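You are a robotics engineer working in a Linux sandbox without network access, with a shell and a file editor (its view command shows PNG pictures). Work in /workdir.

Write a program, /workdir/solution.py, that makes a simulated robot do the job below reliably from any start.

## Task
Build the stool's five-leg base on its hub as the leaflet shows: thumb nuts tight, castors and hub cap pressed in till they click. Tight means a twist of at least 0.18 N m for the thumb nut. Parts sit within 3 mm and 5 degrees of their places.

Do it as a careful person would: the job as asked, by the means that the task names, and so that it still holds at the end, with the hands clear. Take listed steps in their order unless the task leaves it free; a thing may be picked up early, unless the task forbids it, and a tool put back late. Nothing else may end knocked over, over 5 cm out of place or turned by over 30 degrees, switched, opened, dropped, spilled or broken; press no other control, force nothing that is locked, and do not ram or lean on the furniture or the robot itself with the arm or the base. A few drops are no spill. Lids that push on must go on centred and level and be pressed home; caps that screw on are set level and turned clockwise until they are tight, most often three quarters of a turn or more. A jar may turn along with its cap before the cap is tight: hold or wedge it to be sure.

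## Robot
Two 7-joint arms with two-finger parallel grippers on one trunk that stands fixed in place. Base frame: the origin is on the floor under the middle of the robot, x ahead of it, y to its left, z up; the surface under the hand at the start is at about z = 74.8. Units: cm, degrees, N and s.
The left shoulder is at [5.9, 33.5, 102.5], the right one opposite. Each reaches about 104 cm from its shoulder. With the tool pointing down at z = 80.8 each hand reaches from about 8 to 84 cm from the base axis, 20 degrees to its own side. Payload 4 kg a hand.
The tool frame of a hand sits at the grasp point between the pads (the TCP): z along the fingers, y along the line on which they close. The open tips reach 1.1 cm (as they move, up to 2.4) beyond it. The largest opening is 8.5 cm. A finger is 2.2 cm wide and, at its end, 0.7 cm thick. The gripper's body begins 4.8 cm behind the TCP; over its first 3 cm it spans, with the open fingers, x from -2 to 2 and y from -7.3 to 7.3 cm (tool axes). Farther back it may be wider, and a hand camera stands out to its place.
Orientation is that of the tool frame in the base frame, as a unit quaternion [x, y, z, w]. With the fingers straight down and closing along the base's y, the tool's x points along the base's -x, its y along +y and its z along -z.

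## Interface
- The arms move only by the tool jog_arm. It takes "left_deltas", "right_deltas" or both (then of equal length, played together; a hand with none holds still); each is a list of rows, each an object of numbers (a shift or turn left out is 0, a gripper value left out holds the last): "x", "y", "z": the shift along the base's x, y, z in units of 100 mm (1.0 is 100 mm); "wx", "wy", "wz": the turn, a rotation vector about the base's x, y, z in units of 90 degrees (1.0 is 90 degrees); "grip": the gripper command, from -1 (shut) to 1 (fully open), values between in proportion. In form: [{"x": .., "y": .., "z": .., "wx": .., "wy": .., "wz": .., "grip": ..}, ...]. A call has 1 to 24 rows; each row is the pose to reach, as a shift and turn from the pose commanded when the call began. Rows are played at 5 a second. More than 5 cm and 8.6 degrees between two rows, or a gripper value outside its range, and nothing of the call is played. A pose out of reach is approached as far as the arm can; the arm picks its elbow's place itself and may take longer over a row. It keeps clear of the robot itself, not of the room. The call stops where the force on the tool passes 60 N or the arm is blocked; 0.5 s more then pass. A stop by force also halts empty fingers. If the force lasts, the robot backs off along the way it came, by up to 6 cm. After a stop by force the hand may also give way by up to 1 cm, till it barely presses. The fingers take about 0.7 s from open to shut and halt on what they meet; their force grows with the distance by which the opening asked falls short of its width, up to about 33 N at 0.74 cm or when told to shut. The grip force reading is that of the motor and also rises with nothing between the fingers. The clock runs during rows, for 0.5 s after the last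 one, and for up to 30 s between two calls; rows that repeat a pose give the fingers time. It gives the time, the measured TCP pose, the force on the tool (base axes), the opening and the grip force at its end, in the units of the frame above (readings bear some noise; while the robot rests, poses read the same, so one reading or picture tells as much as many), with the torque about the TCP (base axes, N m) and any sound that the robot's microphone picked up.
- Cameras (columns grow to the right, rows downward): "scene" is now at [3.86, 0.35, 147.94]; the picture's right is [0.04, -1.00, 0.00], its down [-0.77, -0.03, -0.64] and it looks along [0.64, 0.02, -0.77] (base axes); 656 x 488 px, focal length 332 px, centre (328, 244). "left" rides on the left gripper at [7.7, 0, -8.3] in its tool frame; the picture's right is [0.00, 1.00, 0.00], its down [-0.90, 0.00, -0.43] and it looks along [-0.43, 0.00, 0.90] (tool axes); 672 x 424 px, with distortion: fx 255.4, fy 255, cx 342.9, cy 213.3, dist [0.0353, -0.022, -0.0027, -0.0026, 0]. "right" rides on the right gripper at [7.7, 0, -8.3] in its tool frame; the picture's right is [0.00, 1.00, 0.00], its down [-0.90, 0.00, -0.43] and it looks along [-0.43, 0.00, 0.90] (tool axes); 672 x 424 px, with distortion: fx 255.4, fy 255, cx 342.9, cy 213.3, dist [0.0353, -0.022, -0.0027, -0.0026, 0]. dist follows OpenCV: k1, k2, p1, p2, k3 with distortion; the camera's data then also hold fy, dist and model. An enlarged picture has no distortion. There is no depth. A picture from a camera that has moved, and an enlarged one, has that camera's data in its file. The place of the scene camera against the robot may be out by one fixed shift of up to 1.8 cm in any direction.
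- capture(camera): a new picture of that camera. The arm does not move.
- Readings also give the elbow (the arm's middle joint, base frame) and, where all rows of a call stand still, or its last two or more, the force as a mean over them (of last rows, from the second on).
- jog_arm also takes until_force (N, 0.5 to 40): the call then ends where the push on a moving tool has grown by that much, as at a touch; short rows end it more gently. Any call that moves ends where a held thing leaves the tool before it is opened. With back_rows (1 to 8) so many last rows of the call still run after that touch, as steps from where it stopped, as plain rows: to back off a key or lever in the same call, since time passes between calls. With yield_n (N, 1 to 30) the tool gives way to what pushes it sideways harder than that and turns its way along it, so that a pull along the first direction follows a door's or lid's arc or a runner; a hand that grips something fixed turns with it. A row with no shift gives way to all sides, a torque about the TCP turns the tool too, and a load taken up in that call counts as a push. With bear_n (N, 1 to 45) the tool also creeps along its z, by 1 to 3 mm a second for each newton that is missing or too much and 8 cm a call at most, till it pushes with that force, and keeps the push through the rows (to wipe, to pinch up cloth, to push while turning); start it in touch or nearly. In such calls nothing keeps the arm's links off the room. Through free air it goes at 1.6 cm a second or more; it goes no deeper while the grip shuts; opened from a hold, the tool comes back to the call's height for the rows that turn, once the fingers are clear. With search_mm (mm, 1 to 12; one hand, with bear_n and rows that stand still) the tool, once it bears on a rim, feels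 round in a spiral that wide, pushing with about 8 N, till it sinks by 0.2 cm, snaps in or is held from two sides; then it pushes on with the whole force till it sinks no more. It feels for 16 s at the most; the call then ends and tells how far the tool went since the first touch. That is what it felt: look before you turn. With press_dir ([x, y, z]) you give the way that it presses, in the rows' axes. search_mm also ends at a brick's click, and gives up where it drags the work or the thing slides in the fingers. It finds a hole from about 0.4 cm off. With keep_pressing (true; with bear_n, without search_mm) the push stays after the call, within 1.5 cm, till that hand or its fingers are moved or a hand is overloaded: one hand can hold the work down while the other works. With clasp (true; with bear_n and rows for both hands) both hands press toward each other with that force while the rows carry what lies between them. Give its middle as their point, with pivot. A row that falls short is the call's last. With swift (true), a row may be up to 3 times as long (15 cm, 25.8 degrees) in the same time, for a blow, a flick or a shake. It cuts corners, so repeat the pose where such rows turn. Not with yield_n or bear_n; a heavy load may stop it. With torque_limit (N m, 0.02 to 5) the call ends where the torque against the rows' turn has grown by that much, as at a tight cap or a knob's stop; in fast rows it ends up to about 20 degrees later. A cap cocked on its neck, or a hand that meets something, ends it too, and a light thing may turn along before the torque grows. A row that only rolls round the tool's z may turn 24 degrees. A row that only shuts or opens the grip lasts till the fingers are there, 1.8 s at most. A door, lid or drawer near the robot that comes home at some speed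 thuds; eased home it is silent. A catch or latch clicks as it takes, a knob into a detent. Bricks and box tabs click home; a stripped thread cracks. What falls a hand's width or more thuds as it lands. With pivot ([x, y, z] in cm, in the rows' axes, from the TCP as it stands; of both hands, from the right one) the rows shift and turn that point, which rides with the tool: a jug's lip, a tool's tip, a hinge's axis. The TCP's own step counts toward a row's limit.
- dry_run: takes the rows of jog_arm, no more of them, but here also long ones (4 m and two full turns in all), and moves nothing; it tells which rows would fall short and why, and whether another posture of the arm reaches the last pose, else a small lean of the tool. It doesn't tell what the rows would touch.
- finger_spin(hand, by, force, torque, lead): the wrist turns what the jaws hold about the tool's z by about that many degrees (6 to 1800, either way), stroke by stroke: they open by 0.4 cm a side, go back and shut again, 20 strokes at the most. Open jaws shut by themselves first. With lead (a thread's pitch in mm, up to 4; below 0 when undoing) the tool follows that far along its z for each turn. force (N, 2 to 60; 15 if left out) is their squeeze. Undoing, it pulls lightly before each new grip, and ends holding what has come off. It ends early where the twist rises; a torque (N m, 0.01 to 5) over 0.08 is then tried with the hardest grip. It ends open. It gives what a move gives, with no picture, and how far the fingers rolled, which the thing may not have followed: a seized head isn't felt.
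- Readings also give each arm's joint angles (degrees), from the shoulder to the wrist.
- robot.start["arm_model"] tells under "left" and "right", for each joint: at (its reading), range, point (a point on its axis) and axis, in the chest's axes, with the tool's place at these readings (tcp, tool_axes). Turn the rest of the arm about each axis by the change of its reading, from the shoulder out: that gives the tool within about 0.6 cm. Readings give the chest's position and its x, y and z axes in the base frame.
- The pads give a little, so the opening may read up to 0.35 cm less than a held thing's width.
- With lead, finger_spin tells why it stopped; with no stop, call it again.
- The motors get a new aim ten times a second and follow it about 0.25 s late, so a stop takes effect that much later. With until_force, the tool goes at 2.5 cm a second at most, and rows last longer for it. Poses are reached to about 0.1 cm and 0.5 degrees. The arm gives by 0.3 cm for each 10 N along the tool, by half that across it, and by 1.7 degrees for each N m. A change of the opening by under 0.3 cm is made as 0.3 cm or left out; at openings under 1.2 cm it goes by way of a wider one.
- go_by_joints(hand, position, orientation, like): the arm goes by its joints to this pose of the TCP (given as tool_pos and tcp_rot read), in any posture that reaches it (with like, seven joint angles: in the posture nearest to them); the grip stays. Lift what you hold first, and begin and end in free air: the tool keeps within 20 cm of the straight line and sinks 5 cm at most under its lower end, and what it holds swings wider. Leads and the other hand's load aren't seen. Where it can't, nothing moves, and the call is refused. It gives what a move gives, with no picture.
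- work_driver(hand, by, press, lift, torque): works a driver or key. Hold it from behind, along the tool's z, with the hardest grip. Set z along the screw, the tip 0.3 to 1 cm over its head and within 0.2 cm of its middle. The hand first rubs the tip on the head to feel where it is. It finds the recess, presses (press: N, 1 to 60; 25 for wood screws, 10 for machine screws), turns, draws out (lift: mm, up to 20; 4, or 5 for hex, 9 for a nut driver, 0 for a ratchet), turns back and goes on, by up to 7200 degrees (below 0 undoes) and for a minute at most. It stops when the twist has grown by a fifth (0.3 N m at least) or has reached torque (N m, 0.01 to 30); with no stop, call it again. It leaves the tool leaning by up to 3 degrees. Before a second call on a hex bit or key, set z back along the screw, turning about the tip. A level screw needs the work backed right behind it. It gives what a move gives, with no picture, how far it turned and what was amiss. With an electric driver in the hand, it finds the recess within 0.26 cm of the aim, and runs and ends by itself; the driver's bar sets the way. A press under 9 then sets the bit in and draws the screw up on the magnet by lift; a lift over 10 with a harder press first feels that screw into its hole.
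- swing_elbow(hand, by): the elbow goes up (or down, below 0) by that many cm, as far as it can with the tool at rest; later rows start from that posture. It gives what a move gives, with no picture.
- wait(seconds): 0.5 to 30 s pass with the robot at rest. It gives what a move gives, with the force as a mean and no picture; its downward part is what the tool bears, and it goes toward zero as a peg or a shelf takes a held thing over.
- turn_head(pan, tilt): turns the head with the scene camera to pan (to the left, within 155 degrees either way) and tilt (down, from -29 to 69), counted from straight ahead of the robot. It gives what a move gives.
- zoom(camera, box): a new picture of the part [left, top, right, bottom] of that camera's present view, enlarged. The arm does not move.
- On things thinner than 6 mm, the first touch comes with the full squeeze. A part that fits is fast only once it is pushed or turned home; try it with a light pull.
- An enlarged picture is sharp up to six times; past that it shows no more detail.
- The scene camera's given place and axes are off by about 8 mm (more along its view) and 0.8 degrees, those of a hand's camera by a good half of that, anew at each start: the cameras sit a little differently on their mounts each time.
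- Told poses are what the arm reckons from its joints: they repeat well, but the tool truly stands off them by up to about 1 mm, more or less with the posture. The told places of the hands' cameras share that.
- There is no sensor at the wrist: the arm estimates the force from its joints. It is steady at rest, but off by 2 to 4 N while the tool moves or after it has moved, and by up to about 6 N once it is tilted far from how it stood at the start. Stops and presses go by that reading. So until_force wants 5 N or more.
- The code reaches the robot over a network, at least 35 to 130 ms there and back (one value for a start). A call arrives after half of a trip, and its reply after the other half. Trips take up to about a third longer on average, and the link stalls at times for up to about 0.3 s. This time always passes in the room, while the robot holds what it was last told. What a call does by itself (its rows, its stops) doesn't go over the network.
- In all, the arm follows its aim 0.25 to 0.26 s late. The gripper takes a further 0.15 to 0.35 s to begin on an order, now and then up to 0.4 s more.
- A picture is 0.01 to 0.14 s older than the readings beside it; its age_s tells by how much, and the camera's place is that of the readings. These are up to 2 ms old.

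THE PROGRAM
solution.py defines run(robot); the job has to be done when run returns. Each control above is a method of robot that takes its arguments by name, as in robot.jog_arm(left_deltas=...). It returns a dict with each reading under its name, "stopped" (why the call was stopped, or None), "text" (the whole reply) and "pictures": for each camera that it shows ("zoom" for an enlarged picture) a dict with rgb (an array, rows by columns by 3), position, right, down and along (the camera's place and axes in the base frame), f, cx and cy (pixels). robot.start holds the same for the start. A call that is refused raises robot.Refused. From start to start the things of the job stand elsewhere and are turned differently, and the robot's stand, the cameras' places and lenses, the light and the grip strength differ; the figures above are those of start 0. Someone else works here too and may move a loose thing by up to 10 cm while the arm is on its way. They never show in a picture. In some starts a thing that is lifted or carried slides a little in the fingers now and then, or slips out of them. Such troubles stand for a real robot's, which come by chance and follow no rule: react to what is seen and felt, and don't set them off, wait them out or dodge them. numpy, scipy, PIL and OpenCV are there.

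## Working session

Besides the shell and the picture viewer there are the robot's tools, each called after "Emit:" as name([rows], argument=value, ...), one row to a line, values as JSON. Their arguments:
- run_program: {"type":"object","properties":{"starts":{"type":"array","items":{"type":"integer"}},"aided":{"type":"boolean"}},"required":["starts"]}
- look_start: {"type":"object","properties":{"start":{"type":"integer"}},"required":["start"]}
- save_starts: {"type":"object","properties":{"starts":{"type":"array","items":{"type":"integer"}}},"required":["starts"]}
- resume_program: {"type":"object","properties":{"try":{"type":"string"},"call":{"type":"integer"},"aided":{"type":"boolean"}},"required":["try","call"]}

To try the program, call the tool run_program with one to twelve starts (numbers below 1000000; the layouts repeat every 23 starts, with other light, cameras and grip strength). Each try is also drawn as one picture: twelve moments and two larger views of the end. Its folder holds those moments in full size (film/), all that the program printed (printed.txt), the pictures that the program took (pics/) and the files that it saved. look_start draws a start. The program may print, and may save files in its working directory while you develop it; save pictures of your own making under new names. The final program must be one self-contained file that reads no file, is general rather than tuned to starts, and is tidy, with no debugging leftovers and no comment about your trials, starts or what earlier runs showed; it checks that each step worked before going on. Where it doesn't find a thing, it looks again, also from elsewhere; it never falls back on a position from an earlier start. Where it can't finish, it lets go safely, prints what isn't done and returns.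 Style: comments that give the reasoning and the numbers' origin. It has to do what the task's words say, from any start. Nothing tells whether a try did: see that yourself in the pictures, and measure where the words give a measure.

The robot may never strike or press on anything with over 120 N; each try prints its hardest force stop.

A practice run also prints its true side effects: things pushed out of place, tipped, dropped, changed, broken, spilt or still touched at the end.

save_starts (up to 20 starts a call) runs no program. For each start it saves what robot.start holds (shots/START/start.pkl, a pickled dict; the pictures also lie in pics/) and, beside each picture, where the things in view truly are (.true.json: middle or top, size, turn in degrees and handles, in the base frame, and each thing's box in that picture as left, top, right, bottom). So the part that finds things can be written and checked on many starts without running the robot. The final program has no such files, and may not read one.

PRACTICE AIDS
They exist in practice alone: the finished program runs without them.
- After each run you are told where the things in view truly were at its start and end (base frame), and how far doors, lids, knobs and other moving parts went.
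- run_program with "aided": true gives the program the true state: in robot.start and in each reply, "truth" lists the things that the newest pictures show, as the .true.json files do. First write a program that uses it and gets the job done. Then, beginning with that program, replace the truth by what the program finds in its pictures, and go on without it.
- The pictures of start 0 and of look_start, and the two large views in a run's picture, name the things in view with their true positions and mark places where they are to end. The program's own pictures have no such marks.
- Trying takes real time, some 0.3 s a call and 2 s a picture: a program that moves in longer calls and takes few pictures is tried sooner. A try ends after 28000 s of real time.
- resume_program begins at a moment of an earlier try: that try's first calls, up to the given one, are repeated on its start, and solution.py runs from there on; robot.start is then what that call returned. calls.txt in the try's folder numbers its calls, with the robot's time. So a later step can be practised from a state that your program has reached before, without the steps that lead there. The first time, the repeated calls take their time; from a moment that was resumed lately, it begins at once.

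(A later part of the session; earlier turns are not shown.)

```bash
cd /workdir && cat dev/p60_planner.py
```

```text
# ----------------------------------------------------------------------------------------------
# Planning: which part to take, with which hand and grip, and where to put it
# ----------------------------------------------------------------------------------------------

Grips = collections.namedtuple("Grips", "holds picks widths costs")
Spot = collections.namedtuple("Spot", "pose base")  # base: the fixed thing that takes the part there, or None
Move = collections.namedtuple("Move", "cost thing arm hold pick width spare spot")

ALL_ROUND = np.arange(0.0, 360, 15)


def grips(centre, closing, approach, width, bites, pitches=(0,), cost=0.0, askew=0):
    """Grips that close along one line through a part: the tool's pose in the part's frame, when it holds and when it picks.

    A bite is how far the fingertips reach past that line; the first is the best. The tool is pitched about
    the line. Askew, it is also rolled when it picks, and the closing pads turn the part square.
    """
    frame = pose(centre, np.column_stack([np.cross(closing, approach), closing, approach]))
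    for (rank, bite), pitch, flip in itertools.product(enumerate(bites), pitches, (0, 180)):
        at, back = frame @ turn(EY, pitch), shift(z=bite - fingertip(width)) @ turn(EZ, flip)
        yield at @ back, at @ turn(EX, askew) @ back, width, cost + 0.4 * rank


def leg_grips():
    for x, cost in ((4.5, 0.0), (6.3, 0.15), (8.2, 0.4), (3.2, 0.5), (10.0, 0.8)):
        width = 3.2 - 0.09 * max(0, x - 2.7)
        yield from grips((x, 0, 1.2), EY, -EZ, width, (0.7, 0.35, 0), (0, 15, -15, 30, -30, 45, -45), cost)
        # These are for legs that lie almost out of reach, on their backs or on their sides.
        for askew in (12, -12, 22, -22):
            yield from grips((x, 0, 1.2), EY, -EZ, width, (0.1, -0.3), (0, 15, -15, 30, -30), cost + 2 + abs(askew) / 12, askew)
        yield from grips((x, 0, 1.2), EY, EZ, width, (0, 0.6), (0, 20, -20), cost)
        for side in (EY, -EY):
            yield from grips((x, 0, 1.2), EZ, side, LEG_HEIGHT, (-0.2, 0.6), (0, 20, -20), cost)


def ring_grips():
    """By the outside of the collar, with the fingertips just over the plate."""
    for closing in turn(EZ, np.arange(0.0, 180, 12))[:, :3, 0]:
        yield from grips((0, 0, 0.8), closing, -EZ, 5.72, (0.33,))
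        yield from grips((0, 0, 0.8), closing, -EZ, 5.72, (0.15,), (10, -10), 1.5)


def nut_grips():
    """By the knob. The fingertips have to stay over the hub's tube when the nut is home."""
    for closing in turn(EZ, ALL_ROUND[:12])[:, :3, 0]:
        yield from grips((0, 0, 1.85), closing, -EZ, 2.6, (0.53, 0.25), ALL_ROUND)


def castor_grips():
    # Across the wheels' faces: the grip for pressing it in.
    yield from grips((-0.3, 0, 0), EY, -EZ, 4.4, (1.2, 0.6), ALL_ROUND)
    # From the neck to the end of the hood: pitched by 45 degrees, this stands a lying castor up.
    yield from grips((-0.12, 0, -0.45), EX, -EZ, 4.8, (1.3, 0.7), ALL_ROUND, 0.2)
    # From the hood to the tread, to get a lying castor out of a tight place. Near the stem only the upper wheel will do.
    for side in (EY, -EY):
        for angle, bites in ((30, (-0.9,)), (60, (-0.9,)), (90, (-0.9,)), (120, (0.3, -0.6)), (150, (0.3, -0.6))):
            closing = turn(EY, -angle)[:3, 0]
            pitches = (0,) if angle < 90 else (0, 15, -15, 30, -30)
            yield from grips(0.15 * closing, closing, side, 4.3, bites, pitches, 1.0 if angle > 90 else 1.6)


def cap_grips():
    for closing in turn(EZ, ALL_ROUND[:12])[:, :3, 0]:
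        yield from grips((0, 0, 1.3), closing, -EZ, 4.7, (0.3, 0, -0.3), ALL_ROUND)


GRIPS = {kind: Grips(*map(np.array, zip(*family())))
         for kind, family in ((LEG, leg_grips), (RING, ring_grips), (NUT, nut_grips), (CASTOR, castor_grips), (CAP, cap_grips))}
# How much wider than the part the fingers open, their margin to the sides, and the cost of having no more room.
FITS = ((2.0, 0.6, 0.0), (1.3, 0.4, 0.7), (0.8, 0.2, 1.8), (0.6, 0, 4.0))
LETTING_GO = 0.9  # the fingers open by this much to let go
STEEPEST = 58  # beyond this lean the gripper's body comes too near the table


def spun(kind, spots):
    """The spots with every turn about the part's axis that makes no difference to it."""
    turns = FIFTHS if kind is RING else turn(EZ, np.arange(0.0, 360, 30)) if kind.round else [np.eye(4)]
    return [Spot(spot.pose @ T, spot.base) for spot in spots for T in turns]


def is_seat(spot):
    return spot.base is not None and spot.base.kind is not KIT


def distance_to_segments(points, starts, ends):
    points, starts, spans = points[..., None, :2], starts[:, :2], (ends - starts)[:, :2]
    share = np.clip(np.sum((points - starts) * spans, -1) / np.sum(spans * spans, -1), 0, 1)
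    return np.linalg.norm(points - starts - share[..., None] * spans, axis=-1).min(-1)


class Planner:
    def __init__(self, scene, arms):
        self.scene, self.arms = scene, arms
        self.shunned = []  # tool poses at which something has failed

    def heights(self, *without):
        return Heights(self.scene, [thing for thing in self.scene.things if thing not in without])

    def seats(self, kind):
        """The places for this kind of part in the finished base that are still empty."""
        stand = self.scene.all(STAND)[0]
        studs = stand.pose @ FIFTHS @ shift(STUD_CIRCLE)
        if kind is CASTOR:
            # The leaflet shows the wheels trailing outward. Before the legs are in, their seats stand for them.
            legs = [leg for leg in self.scene.all(LEG) if leg.fixed]
            legs = legs if len(legs) == LEG.count else [Thing(LEG, T) for T in studs]
            spots = [Spot(leg.pose @ shift(LEG_LENGTH + STEM_OFFSET, 0, LEG_HEIGHT + STEM_COLLAR), leg) for leg in legs]
        else:
            poses = {LEG: studs, RING: [stand.pose @ shift(z=LEG_HEIGHT)], NUT: studs @ shift(z=LEG_HEIGHT + RING_PLATE),
                     CAP: [stand.pose @ shift(z=TUBE_TOP - CAP_PLUG)]}[kind]
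            spots = [Spot(T, stand) for T in poses]
        seated = [thing.pose[:3, 3] for thing in self.scene.all(kind) if thing.fixed]
        return [spot for spot in spots if all(np.linalg.norm(at - spot.pose[:3, 3]) > 2.5 for at in seated)]

    def seat_of(self, thing):
        """The empty seat that a loose part is at, or None."""
        return next((seat for seat in spun(thing.kind, self.seats(thing.kind)) if are_near(seat.pose, thing.pose, 1.2, 20)), None)

    def holes(self):
        """The poses of a castor that stands in the kit's rail."""
        return [Spot(kit.pose @ hole @ turn(EZ, yaw) @ shift(STEM_OFFSET, 0, STEM_COLLAR), kit)
                for kit in self.scene.all(KIT) for hole in RAIL_HOLES for yaw in ALL_ROUND]

    def hole_of(self, thing):
        """The spot in the rail that a thing stands in, or None."""
        for kit in self.scene.all(KIT) if thing.kind is CASTOR else []:
            collar = carried(thing.pose, (-STEM_OFFSET, 0, -STEM_COLLAR))
            if thing.pose[2, 2] > 0.95 and np.linalg.norm((kit.pose @ RAIL_HOLES)[:, :3, 3] - collar, axis=1).min() < 1:
                return Spot(thing.pose, kit)
        return None

    def in_the_way(self, points, margin=0):
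        """Whether points lie where the legs, or castors in the rail, would leave no room for the fingers."""
        stand = self.scene.all(STAND)[0].pose
        tips = carried(stand @ FIFTHS, (STUD_CIRCLE + LEG_LENGTH, 0, 0))
        near = distance_to_segments(points, np.tile(stand[:3, 3], (5, 1)), tips) < 6.5 + margin
        for kit in self.scene.all(KIT):
            holes = (kit.pose @ RAIL_HOLES)[:, :3, 3]
            near = near | (distance_to_segments(points, holes[:1], holes[-1:]) < 5.5 + margin)
        return near

    def clearings(self, thing, heights):
        """Some level, free places for a thing, spread out, and those nearest to the hub first."""
        radius = thing.kind.shape.radius
        points = square(56, 2.5).reshape(-1, 3) + (60, 0, 0)
        points = points[(self.scene.within_table(points) > radius + 4) & ~self.in_the_way(points, 1)]
        flat, room = round(radius, 1), round(radius + 2.5, 1)
        points[:, 2] = heights.rise(points, flat)
        # The kit's pins are low enough for the fingers to stay over them.
        points = points[(heights.rise(points, -flat) > -0.05) & (heights.rise(points, room) < 0.9) & (points[:, 2] < heights.table_height + 1)]
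        hub = self.scene.all(STAND)[0].pose[:3, 3]
        chosen = []
        for point in sorted(points, key=lambda p: np.linalg.norm(p - hub) + 0.5 * np.linalg.norm(p - thing.centre)):
            if all(np.linalg.norm(point - other) > 7 for other in chosen):
                chosen.append(point)
        return chosen[:16]

    def lying(self, kind, attitudes, places):
        """Spots for a kind of part to lie in these attitudes, turned any way, at these places."""
        spots = []
        for attitude in attitudes:
            middle, low = carried(attitude, kind.shape.middle), carried(attitude, kind.shape.corners)[:, 2].min()
            base = turn(EZ, np.arange(0.0, 360, 30)) @ shift(-middle[0], -middle[1], -low) @ attitude
            spots += [Spot(T, None) for place in places for T in pose(place) @ base]
        return spots

    def effort(self, arm, T):
        """The cost of working at tool poses T, with the hand also backing off along its fingers, and rising."""
        cost = np.where(lean_of(T) < STEEPEST, (lean_of(T) / 40) ** 2, np.inf)
        for poses, weight in ((T, 1.0), (T @ shift(z=-HOVER), 0.3), (shift(z=6) @ T, 0.3)):
            open_ = np.isfinite(cost)
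            cost[open_] += weight * arm.strain(poses[open_])
        failures = sum(are_near(T, failed, 3, 20) for owner, failed in self.shunned if owner is arm)
        return cost + np.where(failures < 3, 4 * failures, np.inf)

    def picks(self, arm, kind, T, heights):
        """The numbers of the grips by which an arm can take a part at T, their costs, and the fingers' spare opening."""
        family = GRIPS[kind]
        at = T @ family.picks
        # A camera that hangs low sees the part from the side, which tells its place badly.
        cost = family.costs + self.effort(arm, at) + 0.8 * np.maximum(0, -at[:, 2, 0])
        spare = np.zeros(len(cost))
        for width in np.unique(family.widths):
            left = np.flatnonzero(np.isfinite(cost) & (family.widths == width))
            for extra, margin, price in FITS:
                if len(left):
                    poses = np.stack([at[left], at[left] @ shift(z=-HOVER / 2), at[left] @ shift(z=-HOVER)])
                    clear = headroom(heights, poses, width, width + extra, margin).min(0) > 0.12
                    cost[left[clear]] += price
                    spare[left[clear]] = extra
                    left = left[~clear]
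        index = np.flatnonzero(spare)
        return index, cost[index], spare[index]

    def deliveries(self, arm, kind, index, spots):
        """The cost of setting a part down, for each of these grips and each spot."""
        poses = np.array([spot.pose for spot in spots]) @ GRIPS[kind].holds[index, None]
        lean = lean_of(poses)
        cost = self.effort(arm, poses)
        if is_seat(spots[0]):
            # A nut is turned about the tool's axis, and a push fit wants a straight push.
            cost[lean > {NUT: 1, CAP: 1, CASTOR: 32}.get(kind, STEEPEST)] = np.inf
            cost += lean / 30
            if kind is CASTOR:
                cost[GRIPS[kind].widths[index] != 4.4] = np.inf
                # From the other side the camera can't see the stem.
                cost += 0.8 * (GRIPS[kind].holds[index, None, 0, 0] > 0)
        return cost

    def moves(self, thing, spots, heights, now=True):
        """The ways to take a thing to one of the spots in one go, the cheapest first.

        If that isn't for now, what stands at the spots is left out of account.
        """
        kind, family = thing.kind, GRIPS[thing.kind]
        body = kind.shape.edge_points[::4]
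        if now and spots and spots[0].base:
            # A part may touch what is fixed at its spot, but nothing loose.
            rises = heights.loose.rise(carried(np.array([spot.pose for spot in spots]), body), 0.4).max(1)
            spots = [spot for spot, rise in zip(spots, rises) if rise < 0]
        if not spots:
            return
        covered = heights.loose.rise(carried(thing.pose, body), -0.2).max() > 0.5
        distance = np.linalg.norm(np.array([spot.pose[:3, 3] for spot in spots]) - thing.centre, axis=1)
        options = []
        for arm in self.arms:
            index, cost, spare = self.picks(arm, kind, thing.pose, heights)
            cost += 3 * covered + 0.8 * arm.is_at(arm.parking, 1, 5)
            # Keep to a plan that the hand is already poised for.
            cost -= 1.5 * is_poised(arm, thing.pose @ family.picks[index])
            total = cost[:, None] + self.deliveries(arm, kind, index, spots) + 0.01 * distance
            options += [(total[g, s], arm, index[g], spare[g], s) for g, s in np.argwhere(np.isfinite(total))]
        for cost, arm, g, spare, s in sorted(options, key=lambda option: option[0])[:2000]:
            if not now or room_to_let_go(heights, spots[s].pose @ family.holds[g], family.widths[g]):
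                yield Move(cost, thing, arm, family.holds[g], thing.pose @ family.picks[g], family.widths[g], spare, spots[s])

    def direct(self, thing, spots, *without):
        return next(self.moves(thing, spots, self.heights(thing, *without)), None)

    def by_way_of(self, thing, stops, spots, now):
        """The move to one of the stops that is best when the move on to one of the spots is counted too."""
        heights, best, tried = self.heights(thing), None, set()
        for move in self.moves(thing, stops, heights):
            if len(tried) >= (25 if best else 120) or (best and move.cost > best.cost):
                break
            if id(move.spot) not in tried:
                tried.add(id(move.spot))
                onward = next(self.moves(Thing(thing.kind, move.spot.pose), spots, heights, now), None)
                if onward:
                    best = cheapest([best, move._replace(cost=move.cost + onward.cost)])
        return best

    def stage(self, thing, now):
        """A move that brings a thing nearer to being seated: to the rail, to a free place, or more upright."""
        kind, seats = thing.kind, spun(thing.kind, self.seats(thing.kind))
        move = kind is CASTOR and self.by_way_of(thing, self.holes(), seats, now)
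        if move:
            return move
        places = self.clearings(thing, self.heights(thing))
        stops = self.lying(kind, [turn(EX, 90), turn(EX, -90)] if kind is CASTOR else [np.eye(4)], places)
        move = self.by_way_of(thing, stops, self.holes() if kind is CASTOR else seats, now)
        if move:
            return move._replace(cost=move.cost + 3 * (kind is CASTOR))
        # Let go of it tipped as far toward upright as the arm can manage, and it falls on that way.
        attitude, tilt = pose(rotation=thing.pose[:3, :3]), angle_between(thing.pose[:3, 2], EZ)
        axes = [unit(np.cross(attitude[:3, 2], EZ))] if tilt < 150 else (attitude @ turn(EZ, np.arange(0.0, 360, 45)))[:, :3, 0]
        for by in (angle for angle in (105, 90, 75, 60, 45) if angle < tilt):
            move = self.direct(thing, self.lying(kind, turn(axes, np.full(len(axes), by)) @ attitude, places[:4]))
            if move:
                return move._replace(cost=move.cost + 12)
        return None

    def unblock(self, things, spots):
        """A move that takes away a loose thing which keeps one of the things from being taken, or from its spot."""
        for thing in things:
            places = np.array([thing.centre] + [spot.pose[:3, 3] for spot in spots])
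            distance = {other: np.linalg.norm(places - other.centre, axis=1).min() for other in self.scene.loose() if other is not thing}
            for other in sorted(distance, key=distance.get)[:3]:
                if distance[other] < 15 and ((spots and self.direct(thing, spots, other)) or self.hems_in(other, thing)):
                    move = self.stage(other, False)
                    if move:
                        return move
        return None

    def hems_in(self, other, thing):
        """Whether there are far more ways to take a thing once the other is gone."""
        counts = [sum(len(self.picks(arm, thing.kind, thing.pose, heights)[0]) for arm in self.arms)
                  for heights in (self.heights(thing), self.heights(thing, other))]
        return counts[1] > 2 * counts[0]

    def next_move(self, kind):
        """The next move toward seating one more part of this kind, or None if there is none."""
        # Things are cleared away while the legs don't yet hem them in; the small ones first, before the rail fills.
        clutter = [thing for thing in self.scene.loose() if thing.kind in PARTS[PARTS.index(kind) + 1:]
                   and thing.kind is not RING and self.in_the_way(thing.centre) and not self.hole_of(thing)]
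        things, spots = self.scene.loose(kind), spun(kind, self.seats(kind))
        return (cheapest(self.stage(thing, False) for thing in clutter if thing.kind is not CASTOR)
                or cheapest(self.stage(thing, False) for thing in clutter if thing.kind is CASTOR)
                or cheapest(self.direct(thing, spots) for thing in things)
                or cheapest(self.stage(thing, True) for thing in things)
                or self.unblock(clutter, []) or self.unblock(things, spots))


def cheapest(moves):
    return min(filter(None, moves), key=lambda move: move.cost, default=None)


def is_poised(arm, picks):
    """Whether the hand hovers before these poses, near enough to go straight to them."""
    return are_near(picks @ shift(z=-HOVER), arm.tool, 2.5, 18)


def room_to_let_go(heights, T, width):
    poses = np.stack([T, T @ shift(z=-HOVER / 2), T @ shift(z=-HOVER)])
    return headroom(heights, poses, width, width + LETTING_GO, 0.2).min() > 0
```

```bash
cd /workdir && cat dev/p70_job.py dev/z_log.py
```

```text
# ----------------------------------------------------------------------------------------------
# The job
# ----------------------------------------------------------------------------------------------

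# How far above its place a part first meets its counterpart, and how far above it a light push leaves it:
# a nut on the first thread, a castor or the cap on its catch.
ENTRY = {LEG: STUD_TOP, RING: TUBE_TOP - LEG_HEIGHT, NUT: STUD_TOP - LEG_HEIGHT - RING_PLATE, CASTOR: STEM_LENGTH, CAP: CAP_PLUG}
SHORT_OF_HOME = {LEG: 0.3, RING: 0.3, NUT: 0.74, CASTOR: 0.55, CAP: 0.45}
PUSHES = {CASTOR: (24, 30), CAP: (15, 22, 30)}  # N; the task says that push fits take up to 30
TWIST = 0.26  # N m: the task's 0.18, and a margin for the error of the wrist's reading


class Job:
    def __init__(self, robot):
        self.link, self.scene, self.head = Link(robot), Scene(), Camera("scene")
        self.arms = [Arm(self.link, "left"), Arm(self.link, "right")]
        self.planner = Planner(self.scene, self.arms)
        self.last_look = None
        self.studied = []  # places that were looked at from above since the last move
        self.sought = None  # what was missing when the robot last looked everywhere

    def use(self, arm):
        """Only one arm is over the table at a time."""
        for other in self.arms:
            if other is not arm:
                other.park(self.planner.heights())

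    # Looking round

    def head_picture(self):
        def boxes(picture):
            picture.set_balance(self.scene)
            self.scene.find_table(picture)
            picture.set_balance(self.scene)
            corners = picture.pixels(picture.slopes(np.column_stack([self.scene.table, [self.scene.table_height] * 4])))
            low, high = np.maximum(corners.min(0), 0), np.minimum(corners.max(0), picture.tiles[0][1].shape[1::-1])
            size = (high - low) / (3, 2)
            return [(low + size * k - 4, low + size * (k + np.ones(2)) + 4) for k in np.ndindex(3, 2)]

        self.use(None)
        return self.link.picture(self.head, boxes)

    def read_table(self, picture):
        middle = np.array([*self.scene.table.mean(0), self.scene.table_height])
        self.scene.search(picture, FIXTURES, middle, 70)
        picture.set_balance(self.scene)
        self.scene.refresh(picture, middle, 65)

    def view(self, arm, point, distance, radius, upright=0):
        """A picture of a point from the easiest place to see it from, or None if there is no such place."""
        self.use(arm)
        heights = self.planner.heights()
        poses, strain = arm.viewpoints(point, distance, heights)
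        if not len(poses):
            return None
        slant = angle_between(carried(poses, HAND_CAMERA) - point, EZ)
        arm.travel(poses[np.argmin(strain + upright * slant / 12)], heights)
        return arm.look(self.scene, point, radius)

    def look_everywhere(self):
        """With the head, and then with the hands from close by for as long as a part is missing."""
        self.read_table(self.head_picture())
        hub = self.scene.all(STAND)[0].pose[:3, 3]
        points = square(7, 20).reshape(-1, 3) + hub
        points = points[self.scene.within_table(points) > 0]
        for point in sorted(points, key=lambda p: (p[1] > hub[1], np.linalg.norm(p - hub))):
            if self.scene.missing(PARTS):
                picture = self.view(self.arms[int(point[1] <= hub[1])], point, 28, 15)
                if picture:
                    self.scene.refresh(picture, point, 13)
        self.sought = len(self.scene.things)

    def calibrate(self, arm, first):
        """Finds where the hand's camera truly sits, from views of the hub with the hand turned and leaning every way."""
        scene, stand, heights = self.scene, self.scene.all(STAND)[0], self.planner.heights()
        hub, views = stand.pose[:3, 3], []
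        for distance in (29, 22, 29, 22, 29, 22):
            poses, cost = arm.viewpoints(hub, distance, heights)
            if views:
                cost -= np.min([angle_between(poses[:, :3, 0], T[:3, 0]) / 60 + angle_between(poses[:, :3, 2], T[:3, 2]) / 25
                                for T in views], 0)
            views += [poses[np.argmin(cost)]] if len(poses) else []
        self.use(arm)
        pictures = []
        for T in sorted(views, key=lambda T: arm.posture(T).roll):
            try:
                arm.travel(T, heights)
            except Setback:
                pass  # a view from nearby serves as well
            pictures.append(arm.look(scene, hub, 9))
        if first:
            # The head's camera may be 3 cm out. From here on everything is reckoned as this arm sees it.
            self.move_scene(fit(scene, pictures, stand, stand.pose, leeway(2, (0, 0, 2)), (4, 4, 3, 2, 1.5), count=200) @ inverse(stand.pose))
            for picture in pictures:
                picture.set_balance(scene)
        T = fit(scene, pictures, stand, stand.pose, leeway(1, (0, 0, 1)) if first else leeway(0.2, 0),
                (2, 2, 1.5, 1, 0.7, 0.5, 0.3, 0.2, 0.15, 0.1, 0.1), leeway(0.7, 0.7), 500)
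        shown, length = np.sum([edge_evidence(scene, picture, stand, T) for picture in pictures], 0)
        if shown < 0.35 * length:
            arm.camera.mount = np.eye(4)
            raise Setback(f"the {arm.name} camera's pictures of the hub don't agree")
        if first:
            self.move_scene(T @ inverse(stand.pose))
        else:
            arm.offset += (stand.pose - T)[:3, 3]

    def move_scene(self, T):
        for thing in self.scene.things:
            thing.pose = T @ thing.pose
        self.scene.table = carried(T, np.column_stack([self.scene.table, np.zeros(4)]))[:, :2]
        self.scene.table_height += T[2, 3]

    def get_ready(self, pan):
        scene = self.scene
        scene.things.clear()
        self.head.mount = np.eye(4)
        self.link.call("turn_head", pan=pan, tilt=50)
        picture = self.head_picture()
        self.read_table(picture)
        if not scene.all(STAND):
            raise Setback("the hub isn't to be seen")
        stand = scene.all(STAND)[0]
        seen_at = stand.pose
        for arm in self.arms:
            self.calibrate(arm, arm is self.arms[0])
        # With the hub known, the head's camera can be set right too, and its picture read again.
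        self.head.mount = inverse(picture.told) @ stand.pose @ inverse(seen_at) @ picture.told
        fit(scene, [picture], stand, stand.pose, leeway(0, 0), (1, 0.7, 0.5, 0.3, 0.2), leeway(1, 0.7), 500)
        scene.things[:] = [stand]
        scene.find_table(picture)
        self.read_table(picture)
        for kit in scene.all(KIT):
            picture = self.view(self.arms[int(kit.pose[1, 3] < 0)], kit.pose[:3, 3] + RAIL_TOP * EZ, 27, 17)
            if picture:
                kit.pose = fit(scene, [picture], kit, kit.pose, leeway((1, 1, 0), (0, 0, 1)), (1, 0.7, 0.4, 0.25, 0.15), count=600)

    # Moving a part

    def inspect(self, move):
        """Brings the hand to hover before a part and looks at it from there, since it may have been moved."""
        arm, thing = move.arm, move.thing
        self.use(arm)
        if not self.is_feasible(move):
            return
        if abs(arm.opening - move.width - move.spare) > 0.3:
            arm.grip(move.width + move.spare)
        if not self.attempt(arm.travel, move.pick @ shift(z=-HOVER), self.planner.heights()):
            self.planner.shunned.append((arm, move.pick))
            return
        self.last_look = arm.look(self.scene, thing.centre, thing.kind.shape.radius + 2)
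        self.scene.refresh(self.last_look, thing.centre, 13)
        found = min(self.scene.loose(thing.kind), key=lambda other: np.linalg.norm(other.centre - thing.centre), default=thing)
        if np.linalg.norm(found.centre - thing.centre) < 12 and not self.is_confirmed(found):
            if self.was_studied(found):
                self.planner.shunned.append((arm, move.pick))
            self.study(arm, found)

    def study(self, arm, thing):
        """Looks at a part from straight above, where it shows best."""
        self.studied.append(thing.centre)
        picture = self.view(arm, thing.centre, 21, thing.kind.shape.radius + 2, upright=1)
        if picture:
            self.scene.refresh(picture, thing.centre, 13)

    def was_studied(self, thing):
        return any(np.linalg.norm(place - thing.centre) < 3 for place in self.studied)

    def is_feasible(self, move):
        goal = move.spot.pose @ move.hold
        if move.arm.can_follow([move.pick, goal], self.planner.heights(move.thing)):
            return True
        reaches = move.arm.can_follow([move.pick], self.planner.heights(move.thing))
        self.planner.shunned += 2 * [(move.arm, goal if reaches else move.pick)]
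        return False

    def is_confirmed(self, thing):
        return thing.seen_in is self.last_look and thing.trust > (0.4 if self.was_studied(thing) else SURE)

    def reach_for(self, move):
        """Puts the open fingers round a part, and tells whether it lies between them as planned."""
        arm, thing = move.arm, move.thing
        if abs(arm.opening - move.width - move.spare) > 0.15:
            arm.grip(move.width + move.spare)
        arm.move(move.pick @ shift(z=-HOVER + 0.5))
        # The force reading wanders while the arm moves, so one stop doesn't prove an obstacle.
        if not (arm.move(move.pick, 0.35, until_force=8) or arm.move(move.pick, 0.2, until_force=7)):
            return False
        if not arm.is_at(move.pick, 0.04, 0.3):
            arm.move(move.pick)
        # Somebody may have moved it even now.
        return self.sits_at(arm.look(self.scene, thing.centre, thing.kind.shape.radius + 1), thing, thing.pose, 0.6, 12)

    def take(self, move):
        """Grips a part and tells whether that worked; if not, the hand is back where it hovered."""
        arm = move.arm
        if self.reach_for(move):
            arm.grip(0)
            if abs(arm.opening - move.width) < 0.3:
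                return True
            arm.grip(move.width + move.spare)
        arm.move(move.pick @ shift(z=-HOVER))
        return False

    def lift(self, arm, height):
        """Pulls lightly on what the hand holds, and tells whether it came along."""
        target = shift(z=height) @ arm.tool
        return arm.move(target, 0.3, until_force=11) or (arm.move(target, 0.2, until_force=7))

    def sight_in(self, arm, thing, hold, spot):
        """From one picture over the spot: how the part sits in the fingers now, and where exactly it has to go."""
        kind, tool = thing.kind, arm.tool
        thing.pose = tool @ inverse(hold)
        picture = arm.look(self.scene, (thing.centre + spot.pose[:3, 3]) / 2, kind.shape.radius + 2.5)
        # The pads fix the part along their line. It can slide between them, most easily downward, and turn about that line.
        T = fit(self.scene, [picture], thing, thing.pose, leeway((0.08, 0.04, 0.15), (0.7, 1.5, 2), tool, tool), (0.3, 0.2, 0.12, 0.08))
        slid = fit(self.scene, [picture], thing, thing.pose, leeway((0.4, 0.05, 0.7), (3, 10, 5), tool, tool), (1, 1, 0.7, 0.4, 0.2, 0.12, 0.08))
        shares = [np.divide(*edge_evidence(self.scene, picture, thing, option)) for option in (T, slid)]
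        if max(shares) < 0.3:
            raise Setback(f"the {kind.name} doesn't sit in the fingers as it should")
        thing.pose = slid if shares[1] > shares[0] + 0.08 else T
        goal = spot.pose
        if spot.base:
            # The arm's own reckoning is up to a millimetre out, and differently so in each posture.
            base = spot.base
            seen = fit(self.scene, [picture.cropped()], base, base.pose, leeway((0.12, 0.12, 0.03), (0, 0, 0.15)), (0.3, 0.2, 0.12, 0.08), count=1200)
            goal = seen @ inverse(base.pose) @ goal
        if kind.round and kind is not RING:
            goal = goal @ turn(EZ, step_of(inverse(goal) @ thing.pose)[5])
        return inverse(thing.pose) @ tool, goal

    def lower(self, arm, kind, hold, goal, spot):
        """Sets a part down lightly, and tells whether it has gone as deep as it should."""
        def gap():
            return (arm.tool @ inverse(hold) - goal)[2, 3]

        arm.move_exactly(shift(z=(ENTRY[kind] if spot.base else 0) + 0.5) @ goal @ hold)
        arm.move(shift(z=-0.3) @ goal @ hold, 0.17, until_force=6)
        if spot.base and gap() > SHORT_OF_HOME[kind]:
            arm.push(8, search_mm=3)
        # A castor that meets nothing on its way down has gone by the side of its hole.
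        return not spot.base or (-0.25 if kind is CASTOR else -0.5) < gap() < SHORT_OF_HOME[kind]

    def press_home(self, arm, kind):
        """Presses a castor or the cap till it clicks, and tells whether it did."""
        for force in PUSHES[kind]:
            if not self.link.has_clicked():
                arm.push(force)
        return self.link.has_clicked()

    def tighten(self, arm):
        """Spins a nut down, and tells whether it became tight."""
        arm.gripping = False  # the spin ends with the fingers open
        # The nut has six turns to go, and a call makes two or more.
        for _ in range(5):
            reply = self.link.call("finger_spin", hand=arm.name, by=1800, lead=1.0, torque=TWIST, force=15)
            if "torque" in (reply["stopped"] or ""):
                return True
        return False

    def let_go(self, arm, width):
        if arm.opening < width + LETTING_GO - 0.3:
            arm.grip(width + LETTING_GO)
        arm.move(arm.tool @ shift(z=-HOVER), 0.8)

    def deliver(self, move, spot):
        arm, thing, hold, kind = move.arm, move.thing, move.hold, move.thing.kind
        heights, above = self.planner.heights(thing), shift(z=(ENTRY[kind] if spot.base else 0) + 1.2)
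        arm.travel(above @ spot.pose @ hold, heights, carried(inverse(hold), kind.shape.edge_points[::5]))
        for _ in range(3):
            hold, goal = self.sight_in(arm, thing, hold, spot)
            self.link.sounds.clear()
            if self.lower(arm, kind, hold, goal, spot) and (not is_seat(spot) or kind not in PUSHES or self.press_home(arm, kind)):
                break
            if not self.lift(arm, (above @ goal @ hold - arm.tool)[2, 3]):
                break  # it has caught after all
        else:
            raise Setback(f"the {kind.name} doesn't go in")
        self.leave(move, spot, goal, 0.3, 5)

    def leave(self, move, spot, goal, length, degrees):
        """Tightens a nut, lets go of the part, and looks whether it sits within so many cm and degrees of its goal."""
        arm, thing = move.arm, move.thing
        fast = is_seat(spot) and (thing.kind is not NUT or self.tighten(arm))
        self.let_go(arm, move.width)
        thing.pose, thing.trust = goal, SURE
        self.last_look = picture = arm.look(self.scene, thing.centre, thing.kind.shape.radius + 2.5)
        if fast and self.sits_at(picture, thing, goal, length, degrees):
            thing.pose, thing.fixed = spot.pose, True
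        self.scene.refresh(picture, thing.centre, 13)

    def sits_at(self, picture, thing, goal, length, degrees):
        """Whether the picture shows a part within so many cm and degrees of a pose."""
        T = fit(self.scene, [picture], thing, goal, leeway((0.2, 0.2, 0.3), 3), (0.6, 0.4, 0.25, 0.15, 0.1))
        share = np.divide(*edge_evidence(self.scene, picture, thing, T))
        away = np.linalg.norm(carried(T - goal, thing.kind.shape.middle))
        return share > 0.35 and away < length and turned_apart(thing.kind, T, goal) < degrees

    def transfer(self, move):
        arm, thing, planner = move.arm, move.thing, self.planner
        origin = planner.hole_of(thing) or Spot(move.pick @ inverse(move.hold), None)
        if not self.is_feasible(move):
            return
        self.last_look, self.studied = None, []
        if not self.take(move):
            planner.shunned.append((arm, move.pick))
            return
        thing.trust = 0
        if not self.lift(arm, 1.5):
            self.leave_stuck(move)
            return
        try:
            self.deliver(move, move.spot)
        except Setback as setback:
            if not arm.holds_something:
                raise
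            print(f"{setback}; it goes back to be taken anew")
            planner.shunned.append((arm, move.spot.pose @ move.hold))
            self.deliver(move, origin)

    def leave_stuck(self, move):
        """A part that doesn't come along is either wedged, or has caught in its seat and is now driven fully home."""
        arm, thing = move.arm, move.thing
        seat = self.planner.seat_of(thing)
        arm.move(move.pick)
        self.planner.shunned.append((arm, move.pick))
        if seat and thing.kind in PUSHES:
            arm.push(PUSHES[thing.kind][0])
        spot = seat or Spot(thing.pose, None)
        self.leave(move, spot, spot.pose, 0.6, 10)

    def let_go_safely(self):
        """Any hand that still holds a part sets it down where it is; then the hands rise."""
        for arm in self.arms:
            if not arm.is_at(arm.parking, 1, 5):
                if arm.holds_something:
                    arm.move(shift(z=self.scene.table_height - arm.tool[2, 3]) @ arm.tool, 0.3, until_force=6)
                    arm.grip(arm.opening + LETTING_GO)
                arm.move(shift(z=max(0, self.scene.table_height + 14 - arm.tool[2, 3])) @ arm.tool)

    # The whole

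    def unfinished(self):
        """The kinds of part that aren't all in place yet, in the leaflet's order."""
        return [kind for kind in PARTS if sum(thing.fixed for thing in self.scene.all(kind)) < kind.count]

    def step(self):
        if self.scene.missing(PARTS) and len(self.scene.things) != self.sought:
            self.look_everywhere()
        move = self.planner.next_move(self.unfinished()[0])
        if move is None:
            self.planner.shunned.clear()
            raise Setback(f"there is no way to go on with the {self.unfinished()[0].name}")
        if self.is_confirmed(move.thing) and is_poised(move.arm, move.pick):
            self.transfer(move)
        else:
            self.inspect(move)

    def attempt(self, action, *arguments):
        """Does something, and tells whether it went without a setback."""
        try:
            action(*arguments)
        except Setback as setback:
            print(setback)
            return False
        return True

    def build(self):
        if not any(self.attempt(self.get_ready, pan) for pan in (0, -15, 15)):
            return
        setbacks = 0
        # A part takes two steps a move and seldom more than three moves; the limit only ends a vain circle.
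        for _ in range(220):
            if not self.unfinished() or setbacks > 20:
                break
            if not self.attempt(self.step):
                setbacks += 1
                self.attempt(self.let_go_safely)
                self.attempt(self.look_everywhere)


def run(robot):
    job = Job(robot)
    job.build()
    job.attempt(job.let_go_safely)
    job.attempt(job.use, None)
    for kind in job.unfinished():
        left = kind.count - sum(thing.fixed for thing in job.scene.all(kind))
        print(f"Not done: {kind.name}, {left} of {kind.count} not in place")
    if not job.unfinished():
        print("The base is built.")


# ======================= development logging (not part of the solution) =======================
import pickle as _pk, time as _tm, traceback as _tb, sys as _sys
np.set_printoptions(precision=2, suppress=True, linewidth=200)
_LOG = open('log.txt', 'w', buffering=1); _CALLS = open('calls.log', 'w', buffering=1)
_D = dict(n=0, job=None, truth=None, t0=_tm.time(), clock=0)
def _log(*a): print('#%d t%.0f' % (_D['n'], _D['clock']), *a, file=_LOG)
_print = print
def print(*a, **k):
    if 'file' not in k: _log('PRINT', *a)
    _print(*a, **k)
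def _wrap(cls, name, before=None, after=None):
    f = getattr(cls, name)
    def g(self, *a, **k):
        c = before(self, *a, **k) if before else None
        r = f(self, *a, **k)
        if after: after(self, r, c, *a, **k)
        return r
    setattr(cls, name, g)
def _after_call(self, r, c, control, **k):
    _D['n'] += 1; _D['clock'] = r.get('clock', _D['clock'])
    if r.get('truth'): _D['truth'] = r['truth']
    h = k.get('hand') or next((x[:-7] for x in k if x.endswith('_deltas')), None)
    opt = {a: b for a, b in k.items() if not a.endswith('_deltas') and a not in ('hand', 'box')}
    rows = k.get(str(h) + '_deltas')
    s = '%d t%.0f %s %s %s %s' % (_D['n'], _D['clock'], control, h or '', len(rows) if rows else '', opt or '')
    if rows and 'grip' in rows[0]: s += ' grip %.1f' % ((rows[0]['grip'] + 1) * 4.25)
    if h and h + '_tool_pos' in r: s += ' p%s F%s T%s w%s q%s' % (r[h + '_tool_pos'], r[h + '_force'], r[h + '_torque'], r[h + '_grip_width'], np.round(r[h + '_joint angles']).astype(int).tolist())
    ex = {a: b for a, b in r.items() if not a.startswith(('left_', 'right_', 'chest', 'head', 'stopped')) and 'allow' not in a and a not in ('text', 'pictures', 'clock', 'truth')}
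    print(s, r.get('stopped') or '', ex or '', file=_CALLS)
    if r.get('heard'): _log('   heard', r['heard'])
    if any('short' in a for a in r): _log('   short', [b for a, b in r.items() if 'short' in a][0][-170:])
    if r.get('stopped') and 'until_force' not in k and control != 'finger_spin': _log('   stopped', r['stopped'][:150], {a: b for a, b in ex.items() if 'went' in a})
    if control == 'finger_spin': _log('   spin', r.get('fingers rolled'), r.get('stopped'))
_wrap(Link, 'call', after=_after_call)
def _state():
    j = _D['job']
    return dict(things=[(t.kind.name, t.pose.copy(), t.fixed, t.trust) for t in j.scene.things], table=j.scene.table, h=j.scene.table_height)
def _after_pic(self, p, c, camera, boxes, **known):
    tiles = [dict(s, rgb=cv2.imencode('.png', s['rgb'])[1]) for s, _ in p.tiles]
    arm = next((a for a in _D['job'].arms if a.name == camera.name), None)
    p.tag = _D['n']
    _pk.dump(dict(_state(), tiles=tiles, cam=camera.name, mount=camera.mount, offset=known.get('offset', np.zeros(3)).copy(), tool=arm and arm.tool, opening=arm and arm.opening, truth=_D['truth']), open('look%04d.pkl' % _D['n'], 'wb'))
_wrap(Link, 'picture', after=_after_pic)
def _desc(t): return '%s%s/%.0f e%.2f' % (t.kind.name, t.centre.round(1), angle_between(t.pose[:3, 2], EZ), t.trust)
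def _mv(m): return '%s %s -> %s%s c%.1f w%.1f+%.1f lean %.0f/%.0f' % (m.arm.name, _desc(m.thing), m.spot.base.kind.name if m.spot.base else 'free', m.spot.pose[:3, 3].round(0), m.cost, m.width, m.spare, lean_of(m.pick), lean_of(m.spot.pose @ m.hold))
_wrap(Job, '__init__', after=lambda s, r, c, robot: _D.update(job=s))
_wrap(Job, 'inspect', before=lambda s, m: _log('inspect', _mv(m)))
_wrap(Job, 'transfer', before=lambda s, m: _log('TRANSFER', _mv(m)))
_wrap(Job, 'look_everywhere', before=lambda s: _log('look everywhere; missing', [k.name for k in s.scene.missing(PARTS)]))
_wrap(Job, 'take', after=lambda s, r, c, m: None if r and abs(m.arm.opening - m.width) < .2 else _log('   take', r, m.arm.opening))
_wrap(Job, 'calibrate', after=lambda s, r, c, arm, first: _log('calibrated', arm.name, step_of(arm.camera.mount), arm.offset, step_of(s.scene.all(STAND)[0].pose)))
_wrap(Job, 'read_table', after=lambda s, r, c, p: _log('table', len(s.scene.things), [_desc(t) for t in s.scene.things if t.edges < .4 or t.kind in FIXTURES]))
def _tr(kind, T):
    names = {LEG: 'stool leg', RING: 'clamp ring', NUT: 'thumb nut', CASTOR: 'stool castor', CAP: 'hub cap'}
    c = carried(T, {LEG: (6.25, 0, 1.2), CASTOR: (0, 0, -1.4), NUT: (0, 0, 1.2), RING: (0, 0, .6), CAP: (0, 0, .9)}[kind])
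    L = [t for t in _D['truth'] or [] if t['name'] == names[kind]]
    if not L: return ''
    t = min(L, key=lambda t: np.linalg.norm(c - t['centre']))
    return 'true%s/%s' % ((np.array(t['centre']) - c).round(2), t['tilt'])
def _after_sight(s, r, c, arm, thing, hold, spot):
    _log('   in hand', step_of(inverse(r[0]) @ hold), 'goal', (r[1] - spot.pose)[:3, 3], _tr(thing.kind, thing.pose))
_wrap(Job, 'sight_in', after=_after_sight)
_wrap(Job, 'lower', after=lambda s, r, c, arm, kind, hold, goal, spot: _log('   lower', r, step_of(inverse(goal) @ arm.tool @ inverse(hold)), 'F', arm.reading('force')))
def _after_sits(s, r, c, p, thing, goal, length, degrees):
    T = fit(s.scene, [p], thing, goal, leeway((0.2, 0.2, 0.3), 3), (0.6, 0.4, 0.25, 0.15, 0.1))
    _log('   sits' if degrees < 12 else '   between', r, 'e%.2f' % np.divide(*edge_evidence(s.scene, p, thing, T)), carried(T - goal, thing.kind.shape.middle), '%.1f' % turned_apart(thing.kind, T, goal), _tr(thing.kind, goal))
    if r and degrees < 12: _D['idle'] = 0
_wrap(Job, 'lift', after=lambda s, r, c, arm, h: r or _log('   lift stuck', arm.reading('force')))
_wrap(Job, 'sits_at', after=_after_sits)
_wrap(Job, 'study', before=lambda s, arm, t: _log('   study', _desc(t)))
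class _Abort(Exception): pass
def _before_step(s):
    _D['idle'] = _D.get('idle', -20) + 1
    if _D['idle'] > 22: raise _Abort()
_wrap(Job, 'step', before=_before_step)
def _before_refresh(s, p, c, r): return [(t.kind, t.pose.copy(), t.centre) for t in s.loose()], _tm.process_time()
def _after_refresh(s, r, c, p, centre, radius):
    old, t0 = c; out = []
    for t in s.loose():
        d = [np.linalg.norm(t.centre - x) for k, T, x in old if k is t.kind]
        if (not d or min(d) > .6) and len(old) > 0: out.append('new ' + _desc(t))
    for k, T, x in old:
        if not any(np.linalg.norm(t.centre - x) < .6 for t in s.loose(k)): out.append('gone %s%s' % (k.name, x.round(1)))
    if out or _tm.process_time() - t0 > 8: _log('   refresh %.0fs' % (_tm.process_time() - t0), '; '.join(out))
_wrap(Scene, 'refresh', before=_before_refresh, after=_after_refresh)
_run = run
def run(robot):
    try: _run(robot)
    except _Abort: _log('ABORT')
    except BaseException:
        _log('CRASH', _tb.format_exc()); raise
    finally: _log('end real %.0f s' % (_tm.time() - _D['t0']))
```

```bash
cd /workdir && cat dev/p30_vision.py
```

```text
# ----------------------------------------------------------------------------------------------
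# Pictures. They are always read at points in space, so that lenses and zooms don't matter elsewhere.
# ----------------------------------------------------------------------------------------------

# Every picture is scaled so that the table and the wood have these colours.
STANDARD = {TABLE: (94, 114, 100), WOOD: (136, 119, 90)}
# The colours of the paints in pictures scaled that way, as means and spreads of three logarithms:
# brightness, red over green, and blue over green.
# Steel has a second colour for where it mirrors the wall, and black for holes in the wood.
COLOURS = [(BLACK, (3.1, 0, 0), (0.4, 0.1, 0.1)), (BLACK, (3.8, 0.13, -0.27), (0.25, 0.1, 0.15)),
           (DARK, (3.85, -0.01, -0.03), (0.4, 0.07, 0.07)), (GREY, (4.6, -0.01, 0), (0.3, 0.035, 0.05)),
           (STEEL, (4.9, -0.01, -0.01), (0.35, 0.035, 0.05)), (STEEL, (4.8, 0.04, -0.1), (0.25, 0.03, 0.05)),
           (RED, (4.3, 0.85, -0.1), (0.35, 0.22, 0.12)), (BRASS, (4.1, 0.28, -0.7), (0.5, 0.15, 0.27)),
           (BLUE, (4.4, -0.4, 0.42), (0.35, 0.12, 0.12)), (WOOD, (4.72, 0.115, -0.25), (0.3, 0.035, 0.055)),
           (TABLE, (4.6, -0.165, -0.115), (0.3, 0.04, 0.035)), (PAPER, (5.1, 0.01, -0.03), (0.2, 0.03, 0.04))]
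LEVELS = 64  # per channel in the table of colours; their steps grow with the brightness, up to 400


def colour_features(rgb):
    logs = np.log(rgb + 10)
    return np.stack([logs.mean(-1), logs[..., 0] - logs[..., 1], logs[..., 2] - logs[..., 1]], -1)


@functools.lru_cache(None)
def paint_table():
    """For every colour, the logarithm of how well each paint explains it: 0 at best, and -3 at worst."""
    levels = ((np.arange(LEVELS) + 0.5) / LEVELS) ** 2 * 400
    features = colour_features(np.stack(np.meshgrid(levels, levels, levels, indexing="ij"), -1).reshape(-1, 3))
    density = np.zeros((len(features), ROOM + 1))
    for paint, mean, spread in COLOURS:
        # Long tails, since shadows and reflections throw colours far off.
        density[:, paint] += (1 + np.sum(((features - mean) / spread) ** 2, 1) / 6) ** -4.5 / np.prod(spread)
    table = np.log(0.05 + 0.95 * density / density.max(1, keepdims=True))
    table[:, GRIPPER:] = 0
    return table.astype(np.float32)


def likeness(colours):
    level = np.minimum(np.sqrt(colours / 400) * LEVELS, LEVELS - 1).astype(np.int32)
    return paint_table()[level @ np.array([LEVELS ** 2, LEVELS, 1], np.int32)]


class Camera:
    def __init__(self, name):
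        self.name = name
        self.mount = np.eye(4)  # where the camera truly is, seen from its told place


class Picture:
    """A whole picture of one camera, with the enlarged parts that were taken from the same place."""

    def __init__(self, camera, shot, offset=(0, 0, 0), gripper=None):
        axes = Rotation.from_matrix(np.column_stack([shot["right"], shot["down"], shot["along"]])).as_matrix()
        self.camera, self.told, self.gripper = camera, pose(shot["position"] + np.array(offset), axes), gripper
        self.balance = np.ones(3, np.float32)
        self.tiles = [(shot, cv2.GaussianBlur(shot["rgb"].astype(np.float32), (0, 0), 0.7))]

    @property
    def frame(self):
        return self.told @ self.camera.mount

    @property
    def eye(self):
        return self.frame[:3, 3]

    def add(self, shot):
        """An enlarged part has its own exposure: match it to the whole picture."""
        image = cv2.GaussianBlur(shot["rgb"].astype(np.float32), (0, 0), 0.9)
        v, u = np.mgrid[10:image.shape[0] - 10:8, 10:image.shape[1] - 10:8]
        rays = np.stack([u - shot["cx"], v - shot["cy"], np.full(u.shape, shot["f"])], -1)
        whole = self.read(0, self.slopes(carried(self.frame, rays)).reshape(-1, 2))[0].mean(0)
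        self.tiles.append((shot, image * whole / image[v, u].mean((0, 1))))

    def cropped(self):
        """Only the enlarged parts."""
        part = copy.copy(self)
        part.tiles = self.tiles[1:]
        return part

    def slopes(self, points):
        frame = self.frame
        local = (points - frame[:3, 3]) @ frame[:3, :3]
        # The lens formula folds back beyond a slope of about 2, which is outside every picture.
        return np.clip(local[..., :2] / np.maximum(local[..., 2:], 1e-3), -1.8, 1.8)

    def pixels(self, slopes, tile=0):
        shot = self.tiles[tile][0]
        x, y = slopes[..., 0], slopes[..., 1]
        if shot.get("dist") is not None:
            k1, k2, p1, p2, k3 = shot["dist"]
            r = x * x + y * y
            radial = 1 + r * (k1 + r * (k2 + r * k3))
            x, y = x * radial + 2 * p1 * x * y + p2 * (r + 2 * x * x), y * radial + p1 * (r + 2 * y * y) + 2 * p2 * x * y
        return np.stack([shot["f"] * x + shot["cx"], shot.get("fy", shot["f"]) * y + shot["cy"]], -1)

    def read(self, tile, slopes):
        """The colours of one tile along these slopes, and which of them lie inside it."""
        image = self.tiles[tile][1]
        uv = self.pixels(slopes, tile) - 0.5
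        inside = np.all((uv > 1) & (uv < np.array(image.shape[1::-1]) - 2), 1)
        grid = np.resize(uv.astype(np.float32), (len(uv) // 1000 + 1, 1000, 2))
        return cv2.remap(image, grid, None, cv2.INTER_LINEAR).reshape(-1, 3)[:len(uv)], inside

    def colours(self, points):
        """The colours toward points of space, and the focal length that they were seen with (0: not seen)."""
        slopes = self.slopes(points).reshape(-1, 2)
        colours, focal = np.zeros((len(slopes), 3), np.float32), np.zeros(len(slopes))
        for tile in sorted(range(len(self.tiles)), key=lambda k: -self.tiles[k][0]["f"]):
            open_ = np.flatnonzero(focal == 0)
            if len(open_):
                values, inside = self.read(tile, slopes[open_])
                colours[open_[inside]], focal[open_[inside]] = values[inside], self.tiles[tile][0]["f"]
        return (colours * self.balance).reshape(points.shape), focal.reshape(points.shape[:-1])

    def set_balance(self, scene):
        """Takes out exposure and colour cast, by the places that should show the table or the wood."""
        x, y = np.meshgrid(np.linspace(-1.2, 1.2, 60), np.linspace(-0.8, 0.8, 40))
        points = carried(self.frame, np.column_stack([x.ravel(), y.ravel(), np.ones(x.size)]))
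        colours, focal = self.colours(points)
        paint = np.where(focal > 0, scene.sight(self, points)[1], ROOM)
        table, wood = colours[paint == TABLE], colours[paint == WOOD]
        if len(table):
            # Unknown things may cover much of the table, but it is the greenest thing of any size.
            red = colour_features(table)[:, 1]
            table = table[np.abs(red - np.percentile(red, 20)) < 0.06]
        ratios = np.concatenate([STANDARD[TABLE] / (table + 1), STANDARD[WOOD] / (wood + 1)])
        if len(ratios) > 10:
            level = np.exp(np.log(ratios).mean(1, keepdims=True))
            self.balance = (self.balance * np.median(level) * np.median(ratios / level, 0)).astype(np.float32)


# ----------------------------------------------------------------------------------------------
# Fitting a shape's edges to pictures
# ----------------------------------------------------------------------------------------------

Edges = collections.namedtuple("Edges", "points outward length pixel miss fitting")


def match_edges(scene, picture, thing, T, reach, count=300):
    """Looks for the edges of a thing, supposed at T, up to reach cm from where they should show.

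    For points on the edges it gives the way outward, the length that they stand for, the size of a
    pixel there, how far outward the picture has the edge, and how well that fits the paints (0 to 1).
    """
    eye = picture.eye
    points, outward, length, inner, outer = thing.kind.shape.outline(carried(inverse(T), eye), count)
    points, outward = carried(T, points), outward @ T[:3, :3].T
    distance, focal = np.linalg.norm(points - eye, axis=1), picture.colours(points)[1]
    depth, behind = scene.sight(picture, points + 0.12 * outward, thing)
    outer = np.where(outer < 0, behind, outer)
    keep = (focal > 0) & (depth > 1 - 0.4 / distance) & (outer != GRIPPER) & ((inner != outer) | (inner == STEEL))
    points, outward, inner, outer = points[keep], outward[keep], inner[keep], outer[keep]
    pixel = distance[keep] / focal[keep]
    step = np.maximum(reach / 10, 0.8 * pixel)[:, None]
    offsets = np.arange(-13, 14) * step
    line = points[:, None] + offsets[..., None] * outward[:, None]
    aside = (np.cross(unit(points - eye), outward) * step)[:, None]
    colours, focal = picture.colours(np.stack([line - aside, line + aside]))
    colours, rows = colours.mean(0), np.arange(len(points))
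    # An edge is a peak of the change of colour; it counts the more, the better the paints on its sides fit.
    change = np.linalg.norm(colours[:, 4:-2] - colours[:, 2:-4], axis=2) / (colours.mean((1, 2))[:, None] + 25)
    like = likeness(colours)
    side = ndimage.uniform_filter1d(like[rows, :, inner] - like[rows, :, outer], 3, axis=1)
    fitting = np.where((inner == STEEL)[:, None], 0.6, 0.08) + np.clip(side[:, 1:-5] - side[:, 5:-1], 0, 1)
    fitting = np.minimum(fitting, 1) * np.minimum(change / 0.12, 1) * (focal > 0).all((0, 2))[:, None]
    peak = change == ndimage.maximum_filter1d(change, 3, axis=1)
    peak[:, [0, -1]] = False
    near = np.exp(-0.5 * (offsets[:, 3:-3] / np.maximum(0.6 * reach, 2 * pixel)[:, None]) ** 2)
    k = np.argmax(peak * fitting * near * change ** 0.5, 1).clip(1, 19)
    a, b, c = change[rows, k - 1], change[rows, k], change[rows, k + 1]
    miss = offsets[rows, k + 3] + step[:, 0] * np.clip(0.5 * (a - c) / np.minimum(a - 2 * b + c, -1e-6), -1, 1)
    return Edges(points, outward, length[keep], pixel, miss, (peak * fitting)[rows, k])


def leeway(shifts, turns, shift_axes=np.eye(4), turn_axes=np.eye(4)):
    """How far a pose may be off, along and about the axes of some frames: one way of being off per column."""
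    return block_diag(shift_axes[:3, :3] * shifts, turn_axes[:3, :3] * turns)


def fit(scene, pictures, thing, T, spread, reaches, mount_spread=leeway(0, 0), count=300):
    """The pose near T at which the thing's edges best lie on those in the pictures.

    The spreads are leeways: of the thing about its middle, and of the mount of the pictures' camera,
    which is corrected along with it.
    """
    camera, spread, total = pictures[0].camera, block_diag(spread, mount_spread), np.zeros(12)
    for reach in reaches:
        centre = carried(T, thing.kind.shape.middle)
        matches = [match_edges(scene, picture, thing, T, reach, count) for picture in pictures]
        rows = np.vstack([np.hstack([m.outward, np.radians(np.cross(m.points - centre, m.outward)),
                                     -m.outward @ picture.frame[:3, :3],
                                     np.radians(np.cross(m.outward, m.points - picture.eye) @ picture.frame[:3, :3])])
                          for picture, m in zip(pictures, matches)]) @ spread
        edges = Edges(*map(np.concatenate, zip(*matches)))
        scale, weight = np.maximum(reach / 4, 0.7 * edges.pixel), edges.fitting * edges.length ** 0.5
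        # The errors of neighbouring points are alike, so a picture counts as only 25 of them.
        weight *= 25 * len(pictures) / (weight.sum() + 5) / scale ** 2
        step = np.zeros(12)
        for widen in (3, 2, 1, 1):
            trusted = rows.T * weight / (1 + ((edges.miss - rows @ step) / (widen * scale)) ** 2) ** 2
            step = np.linalg.solve(trusted @ rows + np.eye(12), trusted @ edges.miss - total)
        total += step
        T = pose(centre) @ nudge((spread @ step)[:6]) @ pose(-centre) @ T
        camera.mount = camera.mount @ nudge((spread @ step)[6:])
    return T


def edge_evidence(scene, picture, thing, T):
    """The length of the thing's edges that the picture shows where they should be, and of all in view."""
    edges = match_edges(scene, picture, thing, T, 0.15, 400)
    close = np.exp(-0.5 * (edges.miss / (0.04 + 0.7 * edges.pixel)) ** 2)
    return np.sum(edges.length * edges.fitting * close), edges.length.sum() + 0.5
```

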